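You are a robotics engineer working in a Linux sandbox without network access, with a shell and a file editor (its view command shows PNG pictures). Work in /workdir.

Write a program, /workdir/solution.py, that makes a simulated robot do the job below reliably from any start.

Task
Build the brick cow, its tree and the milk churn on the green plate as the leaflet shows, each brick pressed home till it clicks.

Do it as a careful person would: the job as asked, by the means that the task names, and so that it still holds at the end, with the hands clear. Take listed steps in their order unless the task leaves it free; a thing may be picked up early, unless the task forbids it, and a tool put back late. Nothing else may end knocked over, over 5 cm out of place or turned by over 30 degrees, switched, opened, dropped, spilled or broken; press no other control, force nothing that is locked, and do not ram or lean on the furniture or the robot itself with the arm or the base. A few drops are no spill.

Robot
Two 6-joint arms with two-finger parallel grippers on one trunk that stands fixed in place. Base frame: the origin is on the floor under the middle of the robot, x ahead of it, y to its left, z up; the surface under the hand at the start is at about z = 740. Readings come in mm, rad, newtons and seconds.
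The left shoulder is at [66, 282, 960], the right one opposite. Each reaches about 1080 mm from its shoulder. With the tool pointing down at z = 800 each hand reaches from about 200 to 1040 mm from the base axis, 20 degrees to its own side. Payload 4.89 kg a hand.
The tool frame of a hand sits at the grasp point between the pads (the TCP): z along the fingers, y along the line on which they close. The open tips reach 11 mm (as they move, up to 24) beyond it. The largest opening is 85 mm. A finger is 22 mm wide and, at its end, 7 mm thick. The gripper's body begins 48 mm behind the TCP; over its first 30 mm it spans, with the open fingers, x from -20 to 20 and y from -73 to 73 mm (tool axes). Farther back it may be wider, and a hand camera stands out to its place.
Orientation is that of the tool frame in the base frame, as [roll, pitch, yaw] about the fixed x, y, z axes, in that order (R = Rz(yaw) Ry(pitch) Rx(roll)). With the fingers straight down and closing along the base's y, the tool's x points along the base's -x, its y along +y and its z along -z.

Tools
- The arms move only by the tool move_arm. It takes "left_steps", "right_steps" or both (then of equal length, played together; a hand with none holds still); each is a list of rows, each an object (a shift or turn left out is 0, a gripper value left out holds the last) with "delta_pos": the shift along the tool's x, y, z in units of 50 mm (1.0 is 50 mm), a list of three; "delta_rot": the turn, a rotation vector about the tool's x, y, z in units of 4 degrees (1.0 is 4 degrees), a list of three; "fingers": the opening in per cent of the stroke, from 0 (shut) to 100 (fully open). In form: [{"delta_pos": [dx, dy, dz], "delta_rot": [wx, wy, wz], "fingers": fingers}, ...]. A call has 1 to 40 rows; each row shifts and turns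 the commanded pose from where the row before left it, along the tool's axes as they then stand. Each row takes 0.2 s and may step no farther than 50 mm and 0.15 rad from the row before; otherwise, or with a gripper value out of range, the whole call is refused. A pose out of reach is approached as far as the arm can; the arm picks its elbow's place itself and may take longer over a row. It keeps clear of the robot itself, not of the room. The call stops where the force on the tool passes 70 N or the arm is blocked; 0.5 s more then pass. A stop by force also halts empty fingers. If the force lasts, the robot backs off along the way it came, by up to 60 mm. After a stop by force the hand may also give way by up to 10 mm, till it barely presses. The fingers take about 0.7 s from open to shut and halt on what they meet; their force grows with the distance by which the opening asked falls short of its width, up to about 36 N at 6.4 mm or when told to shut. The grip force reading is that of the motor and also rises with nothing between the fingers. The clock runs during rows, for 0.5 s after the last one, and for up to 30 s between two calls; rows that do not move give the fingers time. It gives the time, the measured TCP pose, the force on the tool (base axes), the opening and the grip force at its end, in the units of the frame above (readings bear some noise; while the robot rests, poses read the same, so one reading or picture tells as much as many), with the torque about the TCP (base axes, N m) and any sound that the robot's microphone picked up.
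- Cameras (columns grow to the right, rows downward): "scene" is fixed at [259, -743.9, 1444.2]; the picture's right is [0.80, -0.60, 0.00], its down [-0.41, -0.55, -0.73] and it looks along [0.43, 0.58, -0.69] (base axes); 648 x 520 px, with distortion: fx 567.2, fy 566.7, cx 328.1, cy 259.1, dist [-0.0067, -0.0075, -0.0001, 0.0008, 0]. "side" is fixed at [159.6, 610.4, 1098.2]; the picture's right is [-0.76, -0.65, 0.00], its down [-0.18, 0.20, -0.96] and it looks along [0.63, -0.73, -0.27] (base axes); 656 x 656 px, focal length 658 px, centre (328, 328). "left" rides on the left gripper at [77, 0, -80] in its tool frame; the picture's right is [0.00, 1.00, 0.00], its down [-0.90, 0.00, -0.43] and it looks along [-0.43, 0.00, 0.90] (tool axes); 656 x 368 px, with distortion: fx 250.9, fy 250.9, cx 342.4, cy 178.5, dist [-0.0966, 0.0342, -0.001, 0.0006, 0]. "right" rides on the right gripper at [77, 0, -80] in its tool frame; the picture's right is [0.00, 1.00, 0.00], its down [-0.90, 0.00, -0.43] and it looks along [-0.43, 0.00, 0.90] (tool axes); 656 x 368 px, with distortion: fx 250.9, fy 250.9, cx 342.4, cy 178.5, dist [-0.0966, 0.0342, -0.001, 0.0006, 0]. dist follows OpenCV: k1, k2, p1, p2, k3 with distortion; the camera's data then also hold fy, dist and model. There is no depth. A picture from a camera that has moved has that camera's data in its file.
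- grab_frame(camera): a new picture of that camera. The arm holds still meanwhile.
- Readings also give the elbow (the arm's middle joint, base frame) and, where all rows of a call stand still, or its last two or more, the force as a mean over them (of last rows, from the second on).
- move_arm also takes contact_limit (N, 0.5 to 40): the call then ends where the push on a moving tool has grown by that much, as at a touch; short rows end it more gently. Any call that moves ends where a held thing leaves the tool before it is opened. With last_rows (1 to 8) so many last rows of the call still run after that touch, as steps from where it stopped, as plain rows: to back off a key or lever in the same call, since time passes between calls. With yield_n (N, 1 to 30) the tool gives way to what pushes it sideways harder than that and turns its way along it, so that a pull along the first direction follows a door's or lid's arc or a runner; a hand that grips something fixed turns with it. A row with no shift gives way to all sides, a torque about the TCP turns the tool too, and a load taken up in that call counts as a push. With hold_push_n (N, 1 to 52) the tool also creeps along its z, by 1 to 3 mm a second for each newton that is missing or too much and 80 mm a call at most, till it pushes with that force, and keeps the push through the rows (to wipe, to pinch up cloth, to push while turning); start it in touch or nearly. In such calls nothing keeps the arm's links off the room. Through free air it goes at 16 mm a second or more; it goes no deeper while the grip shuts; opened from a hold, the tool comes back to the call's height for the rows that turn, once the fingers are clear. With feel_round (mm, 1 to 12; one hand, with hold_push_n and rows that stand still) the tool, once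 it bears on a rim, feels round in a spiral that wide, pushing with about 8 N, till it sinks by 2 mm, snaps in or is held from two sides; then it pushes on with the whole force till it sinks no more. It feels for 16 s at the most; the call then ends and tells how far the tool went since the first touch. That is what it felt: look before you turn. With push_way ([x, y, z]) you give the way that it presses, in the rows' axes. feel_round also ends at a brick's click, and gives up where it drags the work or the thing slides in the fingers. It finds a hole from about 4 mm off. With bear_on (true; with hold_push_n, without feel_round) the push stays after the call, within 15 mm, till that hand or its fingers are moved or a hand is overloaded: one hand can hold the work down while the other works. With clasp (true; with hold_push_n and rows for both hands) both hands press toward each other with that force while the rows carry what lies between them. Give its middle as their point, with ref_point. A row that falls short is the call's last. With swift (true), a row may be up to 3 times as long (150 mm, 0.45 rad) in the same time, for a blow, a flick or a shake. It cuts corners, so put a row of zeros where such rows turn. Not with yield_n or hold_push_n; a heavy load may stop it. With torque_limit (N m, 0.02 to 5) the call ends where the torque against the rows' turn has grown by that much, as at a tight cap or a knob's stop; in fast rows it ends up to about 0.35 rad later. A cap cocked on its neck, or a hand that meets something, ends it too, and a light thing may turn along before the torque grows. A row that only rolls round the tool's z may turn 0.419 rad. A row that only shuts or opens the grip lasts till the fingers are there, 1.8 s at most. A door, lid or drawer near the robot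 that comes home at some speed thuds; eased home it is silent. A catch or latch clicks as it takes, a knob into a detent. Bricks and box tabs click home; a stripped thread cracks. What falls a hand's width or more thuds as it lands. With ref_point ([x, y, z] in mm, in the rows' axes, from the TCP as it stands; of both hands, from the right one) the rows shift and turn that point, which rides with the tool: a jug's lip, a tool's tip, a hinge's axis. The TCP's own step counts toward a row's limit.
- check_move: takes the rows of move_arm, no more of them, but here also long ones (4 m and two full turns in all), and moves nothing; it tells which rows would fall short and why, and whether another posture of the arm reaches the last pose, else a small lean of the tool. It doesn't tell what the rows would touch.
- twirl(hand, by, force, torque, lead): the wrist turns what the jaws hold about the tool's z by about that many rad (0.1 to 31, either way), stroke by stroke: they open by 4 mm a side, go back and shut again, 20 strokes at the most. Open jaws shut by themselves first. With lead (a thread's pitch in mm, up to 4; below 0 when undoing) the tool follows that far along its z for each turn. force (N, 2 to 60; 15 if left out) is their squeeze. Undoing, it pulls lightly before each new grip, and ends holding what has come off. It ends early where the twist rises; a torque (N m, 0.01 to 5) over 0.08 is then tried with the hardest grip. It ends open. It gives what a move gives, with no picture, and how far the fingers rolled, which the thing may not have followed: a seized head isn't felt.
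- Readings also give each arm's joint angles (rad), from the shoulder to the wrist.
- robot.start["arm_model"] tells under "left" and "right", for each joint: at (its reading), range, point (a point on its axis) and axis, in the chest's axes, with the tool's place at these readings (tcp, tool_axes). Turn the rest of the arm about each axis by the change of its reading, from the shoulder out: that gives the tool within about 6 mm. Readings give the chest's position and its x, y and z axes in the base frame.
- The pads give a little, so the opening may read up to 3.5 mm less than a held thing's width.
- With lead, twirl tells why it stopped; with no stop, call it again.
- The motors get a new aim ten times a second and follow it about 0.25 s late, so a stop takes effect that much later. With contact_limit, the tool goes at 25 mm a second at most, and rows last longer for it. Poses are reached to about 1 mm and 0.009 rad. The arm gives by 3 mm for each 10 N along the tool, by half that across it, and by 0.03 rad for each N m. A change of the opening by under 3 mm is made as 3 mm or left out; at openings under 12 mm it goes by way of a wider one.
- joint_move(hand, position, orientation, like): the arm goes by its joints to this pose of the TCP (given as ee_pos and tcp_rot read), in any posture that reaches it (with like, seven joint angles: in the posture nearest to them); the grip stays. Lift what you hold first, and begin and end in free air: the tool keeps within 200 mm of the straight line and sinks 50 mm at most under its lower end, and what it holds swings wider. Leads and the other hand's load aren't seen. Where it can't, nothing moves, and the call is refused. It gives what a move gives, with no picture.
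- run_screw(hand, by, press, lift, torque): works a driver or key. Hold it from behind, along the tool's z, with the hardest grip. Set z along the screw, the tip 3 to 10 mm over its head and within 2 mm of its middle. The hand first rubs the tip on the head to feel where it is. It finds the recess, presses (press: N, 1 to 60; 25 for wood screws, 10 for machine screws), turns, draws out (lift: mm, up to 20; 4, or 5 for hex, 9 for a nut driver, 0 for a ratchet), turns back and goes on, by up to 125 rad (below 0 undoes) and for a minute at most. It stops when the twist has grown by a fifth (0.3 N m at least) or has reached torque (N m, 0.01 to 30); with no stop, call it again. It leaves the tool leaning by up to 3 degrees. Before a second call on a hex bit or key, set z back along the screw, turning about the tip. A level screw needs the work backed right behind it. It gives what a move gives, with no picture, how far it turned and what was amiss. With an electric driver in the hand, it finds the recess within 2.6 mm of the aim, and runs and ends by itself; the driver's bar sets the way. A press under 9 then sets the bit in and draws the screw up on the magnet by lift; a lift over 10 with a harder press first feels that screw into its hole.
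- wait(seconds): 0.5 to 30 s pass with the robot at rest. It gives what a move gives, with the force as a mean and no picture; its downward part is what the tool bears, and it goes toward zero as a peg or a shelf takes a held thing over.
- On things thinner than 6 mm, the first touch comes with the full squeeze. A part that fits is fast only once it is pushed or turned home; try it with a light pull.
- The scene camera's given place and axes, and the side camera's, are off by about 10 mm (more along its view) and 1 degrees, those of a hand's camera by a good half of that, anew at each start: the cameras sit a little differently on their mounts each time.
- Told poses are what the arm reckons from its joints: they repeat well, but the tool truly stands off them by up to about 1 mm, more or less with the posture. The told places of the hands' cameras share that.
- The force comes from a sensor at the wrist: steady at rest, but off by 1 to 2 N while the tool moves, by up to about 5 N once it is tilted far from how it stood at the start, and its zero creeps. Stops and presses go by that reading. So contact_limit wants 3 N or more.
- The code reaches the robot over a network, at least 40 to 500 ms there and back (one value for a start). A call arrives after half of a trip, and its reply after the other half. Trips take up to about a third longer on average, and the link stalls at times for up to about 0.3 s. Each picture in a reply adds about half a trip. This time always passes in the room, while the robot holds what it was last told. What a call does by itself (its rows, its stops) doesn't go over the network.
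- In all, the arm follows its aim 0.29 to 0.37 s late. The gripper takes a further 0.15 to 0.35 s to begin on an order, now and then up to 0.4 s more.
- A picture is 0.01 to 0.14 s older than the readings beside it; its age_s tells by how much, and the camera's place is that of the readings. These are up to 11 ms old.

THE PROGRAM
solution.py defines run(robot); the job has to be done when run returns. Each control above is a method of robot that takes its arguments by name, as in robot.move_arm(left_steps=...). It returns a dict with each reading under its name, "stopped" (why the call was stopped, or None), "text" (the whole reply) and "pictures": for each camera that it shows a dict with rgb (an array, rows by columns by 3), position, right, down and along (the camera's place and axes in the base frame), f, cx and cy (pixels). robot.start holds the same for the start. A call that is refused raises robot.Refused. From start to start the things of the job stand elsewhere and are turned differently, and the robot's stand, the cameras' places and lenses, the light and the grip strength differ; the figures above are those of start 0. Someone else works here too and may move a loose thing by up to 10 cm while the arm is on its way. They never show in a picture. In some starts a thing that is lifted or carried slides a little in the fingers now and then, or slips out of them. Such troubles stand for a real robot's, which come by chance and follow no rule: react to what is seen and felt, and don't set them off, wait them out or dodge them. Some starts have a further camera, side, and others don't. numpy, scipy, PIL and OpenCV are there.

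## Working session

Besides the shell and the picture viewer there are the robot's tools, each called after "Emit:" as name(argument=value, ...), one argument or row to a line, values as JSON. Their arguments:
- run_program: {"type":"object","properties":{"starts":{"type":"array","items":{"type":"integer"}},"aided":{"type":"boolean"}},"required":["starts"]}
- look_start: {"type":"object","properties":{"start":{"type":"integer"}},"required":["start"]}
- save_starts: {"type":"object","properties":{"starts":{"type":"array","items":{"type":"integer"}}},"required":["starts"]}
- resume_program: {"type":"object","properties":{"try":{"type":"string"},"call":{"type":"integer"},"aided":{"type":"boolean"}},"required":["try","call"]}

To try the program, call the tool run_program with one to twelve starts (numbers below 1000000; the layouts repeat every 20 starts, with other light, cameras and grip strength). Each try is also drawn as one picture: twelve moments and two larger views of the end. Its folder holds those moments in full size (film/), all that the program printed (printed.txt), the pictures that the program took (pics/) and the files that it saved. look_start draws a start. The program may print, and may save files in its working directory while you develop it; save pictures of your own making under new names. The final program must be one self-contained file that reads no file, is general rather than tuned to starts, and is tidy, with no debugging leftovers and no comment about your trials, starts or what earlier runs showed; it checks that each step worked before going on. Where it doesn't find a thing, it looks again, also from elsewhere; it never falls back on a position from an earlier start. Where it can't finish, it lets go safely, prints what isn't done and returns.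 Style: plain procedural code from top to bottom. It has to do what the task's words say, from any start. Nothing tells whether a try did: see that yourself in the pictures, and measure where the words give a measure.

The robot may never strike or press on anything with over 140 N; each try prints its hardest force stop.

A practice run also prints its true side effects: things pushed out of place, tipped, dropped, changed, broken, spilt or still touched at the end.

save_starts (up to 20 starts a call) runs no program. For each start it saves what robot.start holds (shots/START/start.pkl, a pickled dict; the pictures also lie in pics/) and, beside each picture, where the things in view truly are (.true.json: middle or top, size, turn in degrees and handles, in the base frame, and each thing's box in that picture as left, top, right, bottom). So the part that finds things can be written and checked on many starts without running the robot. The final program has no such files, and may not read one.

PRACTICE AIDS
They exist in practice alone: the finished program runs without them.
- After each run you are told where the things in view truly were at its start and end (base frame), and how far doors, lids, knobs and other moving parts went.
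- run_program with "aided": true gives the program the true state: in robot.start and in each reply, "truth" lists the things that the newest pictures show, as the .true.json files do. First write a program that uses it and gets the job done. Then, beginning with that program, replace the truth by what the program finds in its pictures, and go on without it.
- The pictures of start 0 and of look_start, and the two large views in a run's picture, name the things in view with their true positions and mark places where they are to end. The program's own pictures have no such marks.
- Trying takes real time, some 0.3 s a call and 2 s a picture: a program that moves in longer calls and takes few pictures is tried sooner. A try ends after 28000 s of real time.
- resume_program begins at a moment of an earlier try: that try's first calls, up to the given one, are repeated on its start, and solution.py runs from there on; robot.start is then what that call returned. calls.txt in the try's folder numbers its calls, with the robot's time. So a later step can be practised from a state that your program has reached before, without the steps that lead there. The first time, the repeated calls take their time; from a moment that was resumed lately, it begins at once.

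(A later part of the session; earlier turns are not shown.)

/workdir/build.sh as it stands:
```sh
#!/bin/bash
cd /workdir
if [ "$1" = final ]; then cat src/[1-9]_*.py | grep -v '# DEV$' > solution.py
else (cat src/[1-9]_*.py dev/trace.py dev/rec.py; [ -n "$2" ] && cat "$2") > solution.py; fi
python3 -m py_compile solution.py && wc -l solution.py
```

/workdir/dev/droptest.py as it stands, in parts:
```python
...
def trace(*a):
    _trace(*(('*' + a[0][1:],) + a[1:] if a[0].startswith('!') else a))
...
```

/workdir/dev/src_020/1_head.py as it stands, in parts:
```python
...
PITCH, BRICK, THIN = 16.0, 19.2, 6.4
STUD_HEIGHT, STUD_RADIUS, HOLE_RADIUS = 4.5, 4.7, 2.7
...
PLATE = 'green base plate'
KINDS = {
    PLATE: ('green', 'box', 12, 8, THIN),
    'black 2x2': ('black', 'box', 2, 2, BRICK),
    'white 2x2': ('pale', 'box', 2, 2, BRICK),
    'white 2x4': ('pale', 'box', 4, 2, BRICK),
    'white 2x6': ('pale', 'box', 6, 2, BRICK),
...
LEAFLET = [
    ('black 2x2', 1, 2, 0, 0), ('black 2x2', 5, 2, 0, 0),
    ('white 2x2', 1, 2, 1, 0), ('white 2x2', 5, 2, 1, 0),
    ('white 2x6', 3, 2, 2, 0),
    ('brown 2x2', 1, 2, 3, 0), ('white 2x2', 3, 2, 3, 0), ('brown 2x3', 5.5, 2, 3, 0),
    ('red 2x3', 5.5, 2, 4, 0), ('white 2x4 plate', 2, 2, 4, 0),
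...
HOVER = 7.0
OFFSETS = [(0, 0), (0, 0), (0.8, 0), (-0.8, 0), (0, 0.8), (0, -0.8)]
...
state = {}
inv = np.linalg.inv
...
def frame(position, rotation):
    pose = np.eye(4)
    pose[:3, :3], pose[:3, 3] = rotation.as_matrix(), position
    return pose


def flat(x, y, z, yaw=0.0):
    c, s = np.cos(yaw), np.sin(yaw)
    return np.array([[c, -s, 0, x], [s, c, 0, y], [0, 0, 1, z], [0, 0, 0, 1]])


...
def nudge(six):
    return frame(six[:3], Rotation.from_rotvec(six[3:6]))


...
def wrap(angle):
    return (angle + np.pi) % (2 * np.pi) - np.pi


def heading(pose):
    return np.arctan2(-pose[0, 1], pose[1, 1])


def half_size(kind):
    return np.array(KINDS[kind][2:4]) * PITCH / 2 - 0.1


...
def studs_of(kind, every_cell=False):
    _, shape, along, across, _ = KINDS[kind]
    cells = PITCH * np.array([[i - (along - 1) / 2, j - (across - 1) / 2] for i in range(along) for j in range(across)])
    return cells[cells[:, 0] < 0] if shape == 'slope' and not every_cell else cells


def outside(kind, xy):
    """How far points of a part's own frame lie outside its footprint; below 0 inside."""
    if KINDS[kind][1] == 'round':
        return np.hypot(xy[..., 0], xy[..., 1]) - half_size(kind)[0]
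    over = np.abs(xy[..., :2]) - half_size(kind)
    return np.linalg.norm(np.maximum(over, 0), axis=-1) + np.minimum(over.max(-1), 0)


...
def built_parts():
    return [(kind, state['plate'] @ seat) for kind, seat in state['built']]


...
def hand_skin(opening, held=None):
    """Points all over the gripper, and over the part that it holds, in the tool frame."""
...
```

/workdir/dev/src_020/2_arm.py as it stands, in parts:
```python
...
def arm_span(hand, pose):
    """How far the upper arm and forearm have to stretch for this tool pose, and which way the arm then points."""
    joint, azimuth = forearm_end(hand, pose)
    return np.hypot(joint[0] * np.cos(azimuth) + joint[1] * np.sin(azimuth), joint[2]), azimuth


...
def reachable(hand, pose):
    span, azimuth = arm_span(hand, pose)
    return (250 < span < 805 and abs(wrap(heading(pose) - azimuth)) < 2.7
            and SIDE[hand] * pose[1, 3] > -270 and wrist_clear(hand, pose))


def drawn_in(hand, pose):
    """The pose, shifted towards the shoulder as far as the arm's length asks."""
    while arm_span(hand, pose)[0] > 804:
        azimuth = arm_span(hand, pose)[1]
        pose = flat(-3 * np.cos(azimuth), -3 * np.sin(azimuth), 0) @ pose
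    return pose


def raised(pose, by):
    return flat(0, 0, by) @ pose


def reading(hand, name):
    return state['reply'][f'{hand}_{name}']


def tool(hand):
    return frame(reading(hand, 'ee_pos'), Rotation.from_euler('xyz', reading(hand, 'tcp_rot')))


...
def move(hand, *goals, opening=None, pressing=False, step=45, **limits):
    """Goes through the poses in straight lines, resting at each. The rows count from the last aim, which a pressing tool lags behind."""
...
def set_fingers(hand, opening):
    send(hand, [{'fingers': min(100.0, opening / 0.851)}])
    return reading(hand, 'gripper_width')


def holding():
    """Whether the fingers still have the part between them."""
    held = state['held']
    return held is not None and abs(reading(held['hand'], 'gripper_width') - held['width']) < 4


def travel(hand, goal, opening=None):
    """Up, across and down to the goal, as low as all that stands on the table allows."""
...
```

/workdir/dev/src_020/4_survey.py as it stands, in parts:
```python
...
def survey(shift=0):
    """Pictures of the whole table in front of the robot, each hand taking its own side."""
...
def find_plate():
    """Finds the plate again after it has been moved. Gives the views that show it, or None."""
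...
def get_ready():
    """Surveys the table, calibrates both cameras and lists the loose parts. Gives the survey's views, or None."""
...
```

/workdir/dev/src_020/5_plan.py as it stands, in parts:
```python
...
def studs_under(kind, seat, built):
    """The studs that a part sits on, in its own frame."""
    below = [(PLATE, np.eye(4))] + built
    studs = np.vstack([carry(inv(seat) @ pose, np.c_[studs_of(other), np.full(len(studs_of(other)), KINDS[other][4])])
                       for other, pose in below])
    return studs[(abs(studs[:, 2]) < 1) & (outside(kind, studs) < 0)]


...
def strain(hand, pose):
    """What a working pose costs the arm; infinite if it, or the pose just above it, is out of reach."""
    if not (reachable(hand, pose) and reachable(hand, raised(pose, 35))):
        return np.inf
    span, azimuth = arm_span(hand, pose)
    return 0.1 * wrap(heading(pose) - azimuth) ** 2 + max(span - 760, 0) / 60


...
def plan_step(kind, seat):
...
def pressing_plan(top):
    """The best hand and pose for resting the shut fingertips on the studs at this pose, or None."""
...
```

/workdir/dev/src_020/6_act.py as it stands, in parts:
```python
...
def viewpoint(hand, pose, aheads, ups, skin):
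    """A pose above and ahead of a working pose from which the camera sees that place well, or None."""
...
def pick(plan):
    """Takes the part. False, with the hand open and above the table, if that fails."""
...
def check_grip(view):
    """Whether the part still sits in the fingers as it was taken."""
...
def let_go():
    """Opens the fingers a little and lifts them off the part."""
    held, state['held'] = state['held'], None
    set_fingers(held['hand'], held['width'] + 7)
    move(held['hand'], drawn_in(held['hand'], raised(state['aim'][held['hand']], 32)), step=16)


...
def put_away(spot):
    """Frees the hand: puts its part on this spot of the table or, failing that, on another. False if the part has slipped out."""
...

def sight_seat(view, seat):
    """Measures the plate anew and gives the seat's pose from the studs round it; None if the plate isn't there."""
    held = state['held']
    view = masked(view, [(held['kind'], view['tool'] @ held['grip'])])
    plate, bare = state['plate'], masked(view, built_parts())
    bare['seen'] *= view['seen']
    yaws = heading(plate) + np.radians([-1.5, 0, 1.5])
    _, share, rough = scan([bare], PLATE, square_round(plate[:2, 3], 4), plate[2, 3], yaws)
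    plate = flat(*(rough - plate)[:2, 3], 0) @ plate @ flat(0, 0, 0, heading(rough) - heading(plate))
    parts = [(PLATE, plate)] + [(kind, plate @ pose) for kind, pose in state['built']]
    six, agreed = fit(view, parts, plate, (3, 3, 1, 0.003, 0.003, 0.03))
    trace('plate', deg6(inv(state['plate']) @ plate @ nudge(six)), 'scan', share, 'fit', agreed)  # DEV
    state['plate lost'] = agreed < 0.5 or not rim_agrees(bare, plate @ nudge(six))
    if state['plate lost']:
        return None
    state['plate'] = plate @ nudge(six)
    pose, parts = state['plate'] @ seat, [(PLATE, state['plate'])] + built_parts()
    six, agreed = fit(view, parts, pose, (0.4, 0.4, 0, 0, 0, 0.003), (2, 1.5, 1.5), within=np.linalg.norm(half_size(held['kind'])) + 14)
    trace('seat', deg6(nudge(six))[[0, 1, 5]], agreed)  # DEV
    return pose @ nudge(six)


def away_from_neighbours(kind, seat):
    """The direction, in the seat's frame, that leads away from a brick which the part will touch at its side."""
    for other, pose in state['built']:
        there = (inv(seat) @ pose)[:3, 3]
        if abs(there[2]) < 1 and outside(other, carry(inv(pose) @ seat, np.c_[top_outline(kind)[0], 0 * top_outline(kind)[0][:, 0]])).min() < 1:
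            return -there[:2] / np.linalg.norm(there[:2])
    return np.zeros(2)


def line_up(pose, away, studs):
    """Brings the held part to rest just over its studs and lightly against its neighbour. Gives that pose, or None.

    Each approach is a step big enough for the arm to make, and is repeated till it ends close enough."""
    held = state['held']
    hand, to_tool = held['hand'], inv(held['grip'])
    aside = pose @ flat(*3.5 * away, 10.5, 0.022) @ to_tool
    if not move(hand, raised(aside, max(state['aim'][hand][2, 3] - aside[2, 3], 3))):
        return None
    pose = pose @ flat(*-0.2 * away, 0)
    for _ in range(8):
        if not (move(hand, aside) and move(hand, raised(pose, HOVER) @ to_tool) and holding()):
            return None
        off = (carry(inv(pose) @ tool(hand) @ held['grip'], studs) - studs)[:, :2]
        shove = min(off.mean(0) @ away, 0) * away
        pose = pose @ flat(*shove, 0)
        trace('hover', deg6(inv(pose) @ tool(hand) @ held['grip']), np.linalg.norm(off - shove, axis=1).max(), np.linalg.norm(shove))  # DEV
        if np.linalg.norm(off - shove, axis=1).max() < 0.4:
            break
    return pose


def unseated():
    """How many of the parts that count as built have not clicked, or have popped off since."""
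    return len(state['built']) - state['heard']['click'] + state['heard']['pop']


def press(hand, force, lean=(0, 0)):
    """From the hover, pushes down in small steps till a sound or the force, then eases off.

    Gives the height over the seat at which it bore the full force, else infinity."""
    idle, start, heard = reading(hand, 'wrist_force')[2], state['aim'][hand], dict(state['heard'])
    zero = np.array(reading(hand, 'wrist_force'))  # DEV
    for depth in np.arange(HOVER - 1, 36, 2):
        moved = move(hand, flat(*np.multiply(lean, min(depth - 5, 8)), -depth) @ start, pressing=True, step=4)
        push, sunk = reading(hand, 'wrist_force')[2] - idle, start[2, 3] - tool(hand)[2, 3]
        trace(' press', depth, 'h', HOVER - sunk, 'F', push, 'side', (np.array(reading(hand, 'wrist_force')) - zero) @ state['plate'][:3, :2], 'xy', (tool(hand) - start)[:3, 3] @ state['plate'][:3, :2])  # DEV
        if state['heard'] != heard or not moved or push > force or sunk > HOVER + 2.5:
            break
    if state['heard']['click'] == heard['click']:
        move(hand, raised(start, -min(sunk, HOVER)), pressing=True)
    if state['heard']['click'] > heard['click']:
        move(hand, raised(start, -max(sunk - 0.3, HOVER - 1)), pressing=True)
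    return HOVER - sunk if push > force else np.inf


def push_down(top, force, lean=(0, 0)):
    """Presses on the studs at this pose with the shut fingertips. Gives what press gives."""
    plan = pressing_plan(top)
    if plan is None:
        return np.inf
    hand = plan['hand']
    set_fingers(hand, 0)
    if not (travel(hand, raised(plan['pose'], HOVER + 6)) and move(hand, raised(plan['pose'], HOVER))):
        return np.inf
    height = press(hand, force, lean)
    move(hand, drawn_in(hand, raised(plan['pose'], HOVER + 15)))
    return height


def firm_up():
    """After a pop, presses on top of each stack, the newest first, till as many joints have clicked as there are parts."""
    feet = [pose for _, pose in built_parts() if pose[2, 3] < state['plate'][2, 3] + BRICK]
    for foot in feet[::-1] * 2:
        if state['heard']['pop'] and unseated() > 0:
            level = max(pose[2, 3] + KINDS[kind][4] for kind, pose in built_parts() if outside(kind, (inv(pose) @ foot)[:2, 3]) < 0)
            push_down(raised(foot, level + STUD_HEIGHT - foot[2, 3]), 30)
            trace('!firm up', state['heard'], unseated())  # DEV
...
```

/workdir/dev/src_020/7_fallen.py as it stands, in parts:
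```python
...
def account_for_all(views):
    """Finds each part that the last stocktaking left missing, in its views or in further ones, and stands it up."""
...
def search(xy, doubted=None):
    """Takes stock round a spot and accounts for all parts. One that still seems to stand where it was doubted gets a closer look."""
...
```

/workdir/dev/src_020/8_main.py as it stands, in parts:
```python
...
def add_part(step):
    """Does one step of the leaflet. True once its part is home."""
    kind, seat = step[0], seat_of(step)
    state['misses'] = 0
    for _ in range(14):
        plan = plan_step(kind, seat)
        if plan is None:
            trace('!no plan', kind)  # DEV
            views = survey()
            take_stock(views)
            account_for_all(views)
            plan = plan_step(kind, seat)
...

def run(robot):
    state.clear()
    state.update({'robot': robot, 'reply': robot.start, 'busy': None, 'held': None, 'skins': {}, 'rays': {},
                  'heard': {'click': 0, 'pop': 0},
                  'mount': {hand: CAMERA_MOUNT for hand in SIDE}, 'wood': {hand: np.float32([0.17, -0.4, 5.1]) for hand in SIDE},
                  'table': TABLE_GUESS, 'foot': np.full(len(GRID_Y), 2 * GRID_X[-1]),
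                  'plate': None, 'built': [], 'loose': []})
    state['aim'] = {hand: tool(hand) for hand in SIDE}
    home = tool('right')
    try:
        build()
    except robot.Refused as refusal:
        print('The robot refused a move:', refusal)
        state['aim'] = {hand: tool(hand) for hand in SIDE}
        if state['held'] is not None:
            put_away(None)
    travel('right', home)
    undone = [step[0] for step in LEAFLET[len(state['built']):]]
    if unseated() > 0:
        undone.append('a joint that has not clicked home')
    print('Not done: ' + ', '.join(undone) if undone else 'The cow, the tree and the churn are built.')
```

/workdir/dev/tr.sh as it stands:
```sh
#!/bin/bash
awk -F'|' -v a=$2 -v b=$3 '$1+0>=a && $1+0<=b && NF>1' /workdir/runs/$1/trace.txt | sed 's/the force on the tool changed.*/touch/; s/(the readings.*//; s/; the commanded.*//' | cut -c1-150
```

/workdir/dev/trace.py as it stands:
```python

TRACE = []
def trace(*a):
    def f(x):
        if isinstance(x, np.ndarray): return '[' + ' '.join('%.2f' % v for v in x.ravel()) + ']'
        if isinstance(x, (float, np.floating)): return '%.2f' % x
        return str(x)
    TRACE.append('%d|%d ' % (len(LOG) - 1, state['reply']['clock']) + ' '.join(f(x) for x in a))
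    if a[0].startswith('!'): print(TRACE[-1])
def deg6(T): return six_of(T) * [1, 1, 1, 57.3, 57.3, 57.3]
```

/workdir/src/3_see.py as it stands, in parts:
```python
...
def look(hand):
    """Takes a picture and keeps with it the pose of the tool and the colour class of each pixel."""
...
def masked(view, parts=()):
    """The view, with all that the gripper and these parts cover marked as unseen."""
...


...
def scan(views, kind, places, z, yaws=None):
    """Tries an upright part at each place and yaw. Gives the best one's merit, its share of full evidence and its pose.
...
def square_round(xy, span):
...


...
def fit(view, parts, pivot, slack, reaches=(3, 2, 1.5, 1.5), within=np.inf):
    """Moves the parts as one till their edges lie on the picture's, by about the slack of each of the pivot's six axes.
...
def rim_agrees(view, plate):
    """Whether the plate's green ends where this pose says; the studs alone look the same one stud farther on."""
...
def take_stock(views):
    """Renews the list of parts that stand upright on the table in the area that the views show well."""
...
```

```bash
cd /workdir && python3 - <<'E'
def sub(path, old, new, n=1):
    s=open(path).read(); assert s.count(old)==n,(path,old,s.count(old)); open(path,'w').write(s.replace(old,new))
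p='src/6_act.py'
s=open(p).read()
a=s.index('def sight_seat(view, seat):'); b=s.index('def away_from_neighbours')
s=s[:a]+'''def sight_plate(view):
    """Measures the plate's pose anew. False if it isn't where it was."""
    plate, bare = state['plate'], masked(view, built_parts())
    bare['seen'] *= view['seen']
    yaws = heading(plate) + np.radians([-1.5, 0, 1.5])
    rough = scan([bare], PLATE, square_round(plate[:2, 3], 4), plate[2, 3], yaws)[2]
    plate = flat(*(rough - plate)[:2, 3], 0) @ plate @ flat(0, 0, 0, heading(rough) - heading(plate))
    parts = [(PLATE, plate)] + [(kind, plate @ pose) for kind, pose in state['built']]
    six, agreed = fit(view, parts, plate, (3, 3, 1, 0.003, 0.003, 0.03))
    trace('plate', deg6(inv(state['plate']) @ plate @ nudge(six)), 'fit', agreed)  # DEV
    state['plate lost'] = agreed < 0.5 or not rim_agrees(bare, plate @ nudge(six))
    if not state['plate lost']:
        state['plate'] = plate @ nudge(six)
    return not state['plate lost']


def sight_seat(view, seat):
    """The seat's pose as the studs round it show it; None if the plate isn't there."""
    held = state['held']
    view = masked(view, [(held['kind'], view['tool'] @ held['grip'])])
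    if not sight_plate(view):
        return None
    pose, parts = state['plate'] @ seat, [(PLATE, state['plate'])] + built_parts()
    within = np.linalg.norm(half_size(held['kind'])) + 14
    six, agreed = fit(view, parts, pose, (0.4, 0.4, 0, 0, 0, 0.003), (2, 1.5, 1.5), within)
    trace('seat', deg6(nudge(six))[[0, 1, 5]], agreed)  # DEV
    return pose @ nudge(six)


'''+s[b:]
a=s.index('def press(hand, force'); 
s=s[:a]+'''def press(hand, force, lean=(0, 0)):
    """From the hover, pushes down in small steps till a sound or the force, then eases off. Gives the height left over the seat."""
    idle, start, heard = reading(hand, 'wrist_force')[2], state['aim'][hand], dict(state['heard'])
    zero = np.array(reading(hand, 'wrist_force'))  # DEV
    for depth in np.arange(HOVER - 1, 40, 2):
        moved = move(hand, flat(*np.multiply(lean, min(depth - 5, 8)), -depth) @ start, pressing=True, step=4)
        push, sunk = reading(hand, 'wrist_force')[2] - idle, start[2, 3] - tool(hand)[2, 3]
        trace(' press', depth, 'h', HOVER - sunk, 'F', push, 'side', (np.array(reading(hand, 'wrist_force')) - zero) @ state['plate'][:3, :2], 'xy', (tool(hand) - start)[:3, 3] @ state['plate'][:3, :2])  # DEV
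        if state['heard'] != heard or not moved or push > force or sunk > HOVER + 2.5:
            break
    if state['heard']['click'] == heard['click']:
        move(hand, raised(start, -min(sunk, HOVER)), pressing=True)
    if state['heard']['click'] > heard['click']:
        move(hand, raised(start, -max(sunk - 0.3, HOVER - 1)), pressing=True)
    return HOVER - sunk


def push_down(top, force, lean=(0, 0)):
    """Presses with the shut fingertips on the studs at this pose of the plate's frame. Gives what press gives, or 0."""
    plan = pressing_plan(state['plate'] @ top)
    if plan is None:
        return 0
    hand, on_plate = plan['hand'], inv(state['plate']) @ plan['pose']
    set_fingers(hand, 0)
    there = viewpoint(hand, plan['pose'], (40, 25, 10, -5), (30, 45, 70, 100, 130), hand_skin(0))
    if there is not None and travel(hand, there):
        sight_plate(look(hand))
    pose = state['plate'] @ on_plate
    if not (travel(hand, raised(pose, HOVER + 6)) and move(hand, raised(pose, HOVER))):
        return 0
    height = press(hand, force, lean)
    move(hand, drawn_in(hand, raised(pose, HOVER + 15)))
    return height


def firm_up(allowed):
    """Presses on top of each stack, the newest first, as long as more joints than allowed are open."""
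    for foot in [seat for _, seat in state['built'][::-1] if seat[2, 3] < BRICK]:
        if unseated() > allowed:
            level = max(seat[2, 3] + KINDS[kind][4] for kind, seat in state['built'] if outside(kind, (inv(seat) @ foot)[:2, 3]) < 0)
            push_down(flat(*foot[:2, 3], level + STUD_HEIGHT), 30)
            trace('!firm up', state['heard'], unseated())  # DEV


def seat_part(seat, offset):
    """Carries the held part to its seat and presses it home, aiming off by the offset. True once it is on its studs.

    A part that may have entered is never lifted, as the plate would come with it: it is pressed again from above.
    The nose juts out beyond the legs, so its press leans towards them."""
    held = state['held']
    hand, kind = held['hand'], held['kind']
    studs, pose = studs_under(kind, seat, state['built']), state['plate'] @ seat @ inv(held['grip'])
    there = viewpoint(hand, pose, (40, 25, 10, -5), (30, 45, 70, 100, 130), hand_skin(held['width'], held))
    if not (travel(hand, drawn_in(hand, raised(pose, 130)) if there is None else there) and holding()):
        return False
    view, away = look(hand), away_from_neighbours(kind, seat)
    pose = sight_seat(view, seat) if check_grip(view) else None
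    if pose is not None:
        pose = line_up(pose @ flat(*held['pinch'][:2, :2] @ offset, 0), away, studs)
    if pose is None:
        return False
    lean = -0.2 * pose[:2, :2] @ away * (KINDS[kind][1] == 'slope')
    heard, before = dict(state['heard']), unseated()
    height = press(hand, 6 + 2.8 * len(studs), lean)
    if state['heard'] == heard and len(studs) == 1 and height > 2.3:
        trace('!no click', kind)  # DEV
        state['misses'] += 1
        return False
    let_go()
    state['built'].append((kind, seat))
    top = seat @ flat(*np.minimum(studs.mean(0)[:2], studs_of(kind).max(0)), KINDS[kind][4] + STUD_HEIGHT)
    for attempt, more in enumerate((3, 6, 6)):
        if attempt == 2 or state['heard']['pop'] > heard['pop']:
            firm_up(before)
        if unseated() <= before:
            return True
        trace('!no click', kind)  # DEV
        height = push_down(top, 3.2 * len(studs) + more * min(len(studs) + 1, 4), lean)
        if abs(height) > 3:
            break
    if unseated() <= before or abs(height) < 2.3:
        return True
    trace('!no click from above', kind)  # DEV
    state['misses'] += 1
    state['built'].pop()
    state['loose'].append({'kind': kind, 'pose': raised(state['plate'] @ seat, STUD_HEIGHT)})
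    return False
'''
open(p,'w').write(s)
sub(p,'''    if not move(hand, raised(aside, max(state['aim'][hand][2, 3] - aside[2, 3], 3))):
        return None
    pose = pose @ flat(*-0.2 * away, 0)
    for _ in range(8):
        if not (move(hand, aside) and move(hand, raised(pose, HOVER) @ to_tool) and holding()):
''','''    if not move(hand, raised(aside, max(state['aim'][hand][2, 3] - aside[2, 3], 3))):
        return None
    pose = pose @ flat(*-0.2 * away, 0)
    for _ in range(8):
        if not (move(hand, aside, step=10, contact_limit=6) and move(hand, raised(pose, HOVER) @ to_tool) and holding()):
''')
E
grep -n "yellow" runs/016_start11/trace.txt | head -3; a=$(grep "no click yellow" runs/020_start34/trace.txt | head -1 | cut -d'|' -f1); dev/tr.sh 020_start34 $((a-8)) $((a+3))
```

```text
218:434|681 PLAN 13 yellow round right direct 0.39 at [714.00 -402.00] grasp [0.00 0.00 0.00] tilt 0.00
219:436|687 sight yellow round scan 0.91 fit 0.80 moved [0.22 0.11 -0.23 0.00]
228:450|707 !no click yellow round
533|818 held dx -0.07 [0.07 -0.00] 1.00 free [-0.13 0.48 -0.78]
533|818 plate [-0.12 -0.23 0.09 0.14 -0.09 -0.02] scan 0.51 fit 0.95
533|818 rim 0
533|818 seat [0.05 0.10 0.04] 0.93
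533|818 !FAULT aim off 1.75
536|822 hover [0.46 -0.32 6.83 0.13 -0.08 -0.11] 0.56 0.00
538|824 hover [-0.07 -0.16 6.83 -0.06 0.09 0.12] 0.17 0.00
539|826  press 6.00 h 3.91 F 7.00 side [1.71 1.69] xy [-0.02 0.36]
540|827  press 8.00 h 3.81 F 11.50 side [2.61 1.79] xy [-0.02 0.36]
541|828 !no click yellow round
541|828 !put back yellow round
543|836 set down [0.16 0.19 0.15 -0.07 0.08 -0.10] [-0.40 0.20 3.50]
```

```bash
cd /workdir && python3 - <<'E'
def sub(path, old, new, n=1):
    s=open(path).read(); assert s.count(old)==n,(path,old,s.count(old)); open(path,'w').write(s.replace(old,new))
p='src/6_act.py'
sub(p,'''    heard, before = dict(state['heard']), unseated()
    height = press(hand, 6 + 2.8 * len(studs), lean)
''','''    heard, before, force = dict(state['heard']), unseated(), 6 + 2.8 * len(studs)
    height = press(hand, force, lean)
''')
sub(p,'''    for attempt, more in enumerate((3, 6, 6)):''','''    for attempt, times in enumerate((1.4, 1.9, 1.9)):''')
sub(p,'''push_down(top, 3.2 * len(studs) + more * min(len(studs) + 1, 4), lean)''','''push_down(top, times * force, lean)''')
sub('src/5_plan.py','''    """What a working pose costs the arm; infinite if it, or the pose just above it, is out of reach."""
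    if not (reachable(hand, pose) and reachable(hand, raised(pose, 35))):
        return np.inf
    span, azimuth = arm_span(hand, pose)
    return 0.1 * wrap(heading(pose) - azimuth) ** 2 + max(span - 760, 0) / 60
''','''    """What a working pose costs the arm: more if it has failed repeatedly, infinite if it or the pose above it is out of reach."""
    if not (reachable(hand, pose) and reachable(hand, raised(pose, 35))):
        return np.inf
    span, azimuth = arm_span(hand, pose)
    failures = sum(hand == other and abs((pose - there) * (60, 60, 60, 1)).max() < 7 for other, there in state['failed'])
    return 0.1 * wrap(heading(pose) - azimuth) ** 2 + max(span - 760, 0) / 60 + 2 * max(failures - 1, 0)
''')
p='src/8_main.py'
s=open(p).read()
a=s.index("    state['misses'] = 0"); b=s.index("def run(robot)")
s=s[:a]+'''    state['misses'], state['failed'] = 0, []
    for attempt in range(14):
        plan = plan_step(kind, seat)
        if plan is None:
            trace('!no plan', kind)  # DEV
            views = survey()
            take_stock(views)
            account_for_all(views)
            plan = plan_step(kind, seat)
        if plan is None:
            return False
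        hand, origin = plan['hand'], plan['part']['pose']
        trace('PLAN', len(state['built']), kind, plan['hand'], 'relay %s' % plan['spot'][:2, 3] if 'spot' in plan else 'direct', plan['cost'], 'at', origin[:2, 3], 'grasp', deg6(plan['grasp']['pinch'])[[0, 1, 5]], 'tilt', np.degrees(np.arcsin((inv(plan['grasp']['pinch']) @ plan['grasp']['pose'])[0, 2])))  # DEV
        if not pick(plan):
            state['failed'].append((hand, origin @ plan['grasp']['pose']))
            search(origin[:2, 3], plan['part'])
            continue
        if 'seat' in plan:
            if seat_part(plan['seat'], OFFSETS[state['misses'] % len(OFFSETS)]):
                return True
            if holding():
                trace('!put back', kind)  # DEV
                state['failed'].append((hand, state['plate'] @ plan['seat'] @ plan['grasp']['pose']))
        if state['held'] is not None and not put_away(plan.get('spot', origin if origin[2, 3] < state['table'] + 3 else None)):
            trace('!dropped', kind)  # DEV
            search(tool(hand)[:2, 3])
        elif attempt % 4 == 3:
            search(origin[:2, 3], plan['part'])
        if state.pop('plate lost', False):
            views = find_plate()
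            if views is None:
                return False
            take_stock(views)
            account_for_all(views)
    return False


def build():
    views = get_ready()
    if views is not None:
        state['plate'] = min(state['plate'], state['plate'] @ flat(0, 0, 0, np.pi), key=building_cost)
        account_for_all(views)
        for step in LEAFLET:
            if not add_part(step):
                break
        firm_up(0)


'''+s[b:]
s=s.replace("'plate': None, 'built': [], 'loose': []})","'plate': None, 'built': [], 'loose': [], 'failed': []})")
open(p,'w').write(s)
E
./build.sh dev
```

```text
1678 solution.py
```

```bash
cd /workdir && python3 - <<'E'
def sub(path, old, new, n=1):
    s=open(path).read(); assert s.count(old)==n,(path,old,s.count(old)); open(path,'w').write(s.replace(old,new))
p='src/8_main.py'
s=open(p).read()
a=s.index("        if state['held'] is not None and not put_away(plan.get"); b=s.index("    return False\n\n\ndef build")
s=s[:a]+'''        spot = plan.get('spot', origin if origin[2, 3] < state['table'] + 3 else None)
        dropped = state['held'] is not None and not put_away(spot)
        if state.pop('plate lost', False):
            views = find_plate()
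            if views is None:
                return False
            take_stock(views)
            account_for_all(views)
        elif dropped:
            trace('!dropped', kind)  # DEV
            search(tool(hand)[:2, 3])
        elif attempt % 4 == 3:
            search(origin[:2, 3], plan['part'])
'''+s[b:]
open(p,'w').write(s)
E
./build.sh dev; cat > dev/sum.sh <<'E'
#!/bin/bash
# summary of a batch
for r in /workdir/runs/$1_*; do
echo "$(basename $r) grip $(grep gripped $r/trace.txt | head -1 | awk '{print $4}') clicks $(grep reply $r/trace.txt | grep -o click | wc -l) pops $(grep reply $r/trace.txt | grep -o pop | wc -l) thuds $(grep reply $r/trace.txt | grep -o thud | wc -l) t $(tail -1 $r/trace.txt | cut -d' ' -f1): $(grep ' !' $r/trace.txt | grep -v '!voted\|!lying\|!search' | sed 's/^\([0-9]*\)|[0-9]* !/\1 /; s/ \[.*//; s/ width.*//' | tr '\n' ';' | cut -c1-400)"
done
E
chmod +x dev/sum.sh
```

```text
1680 solution.py
```

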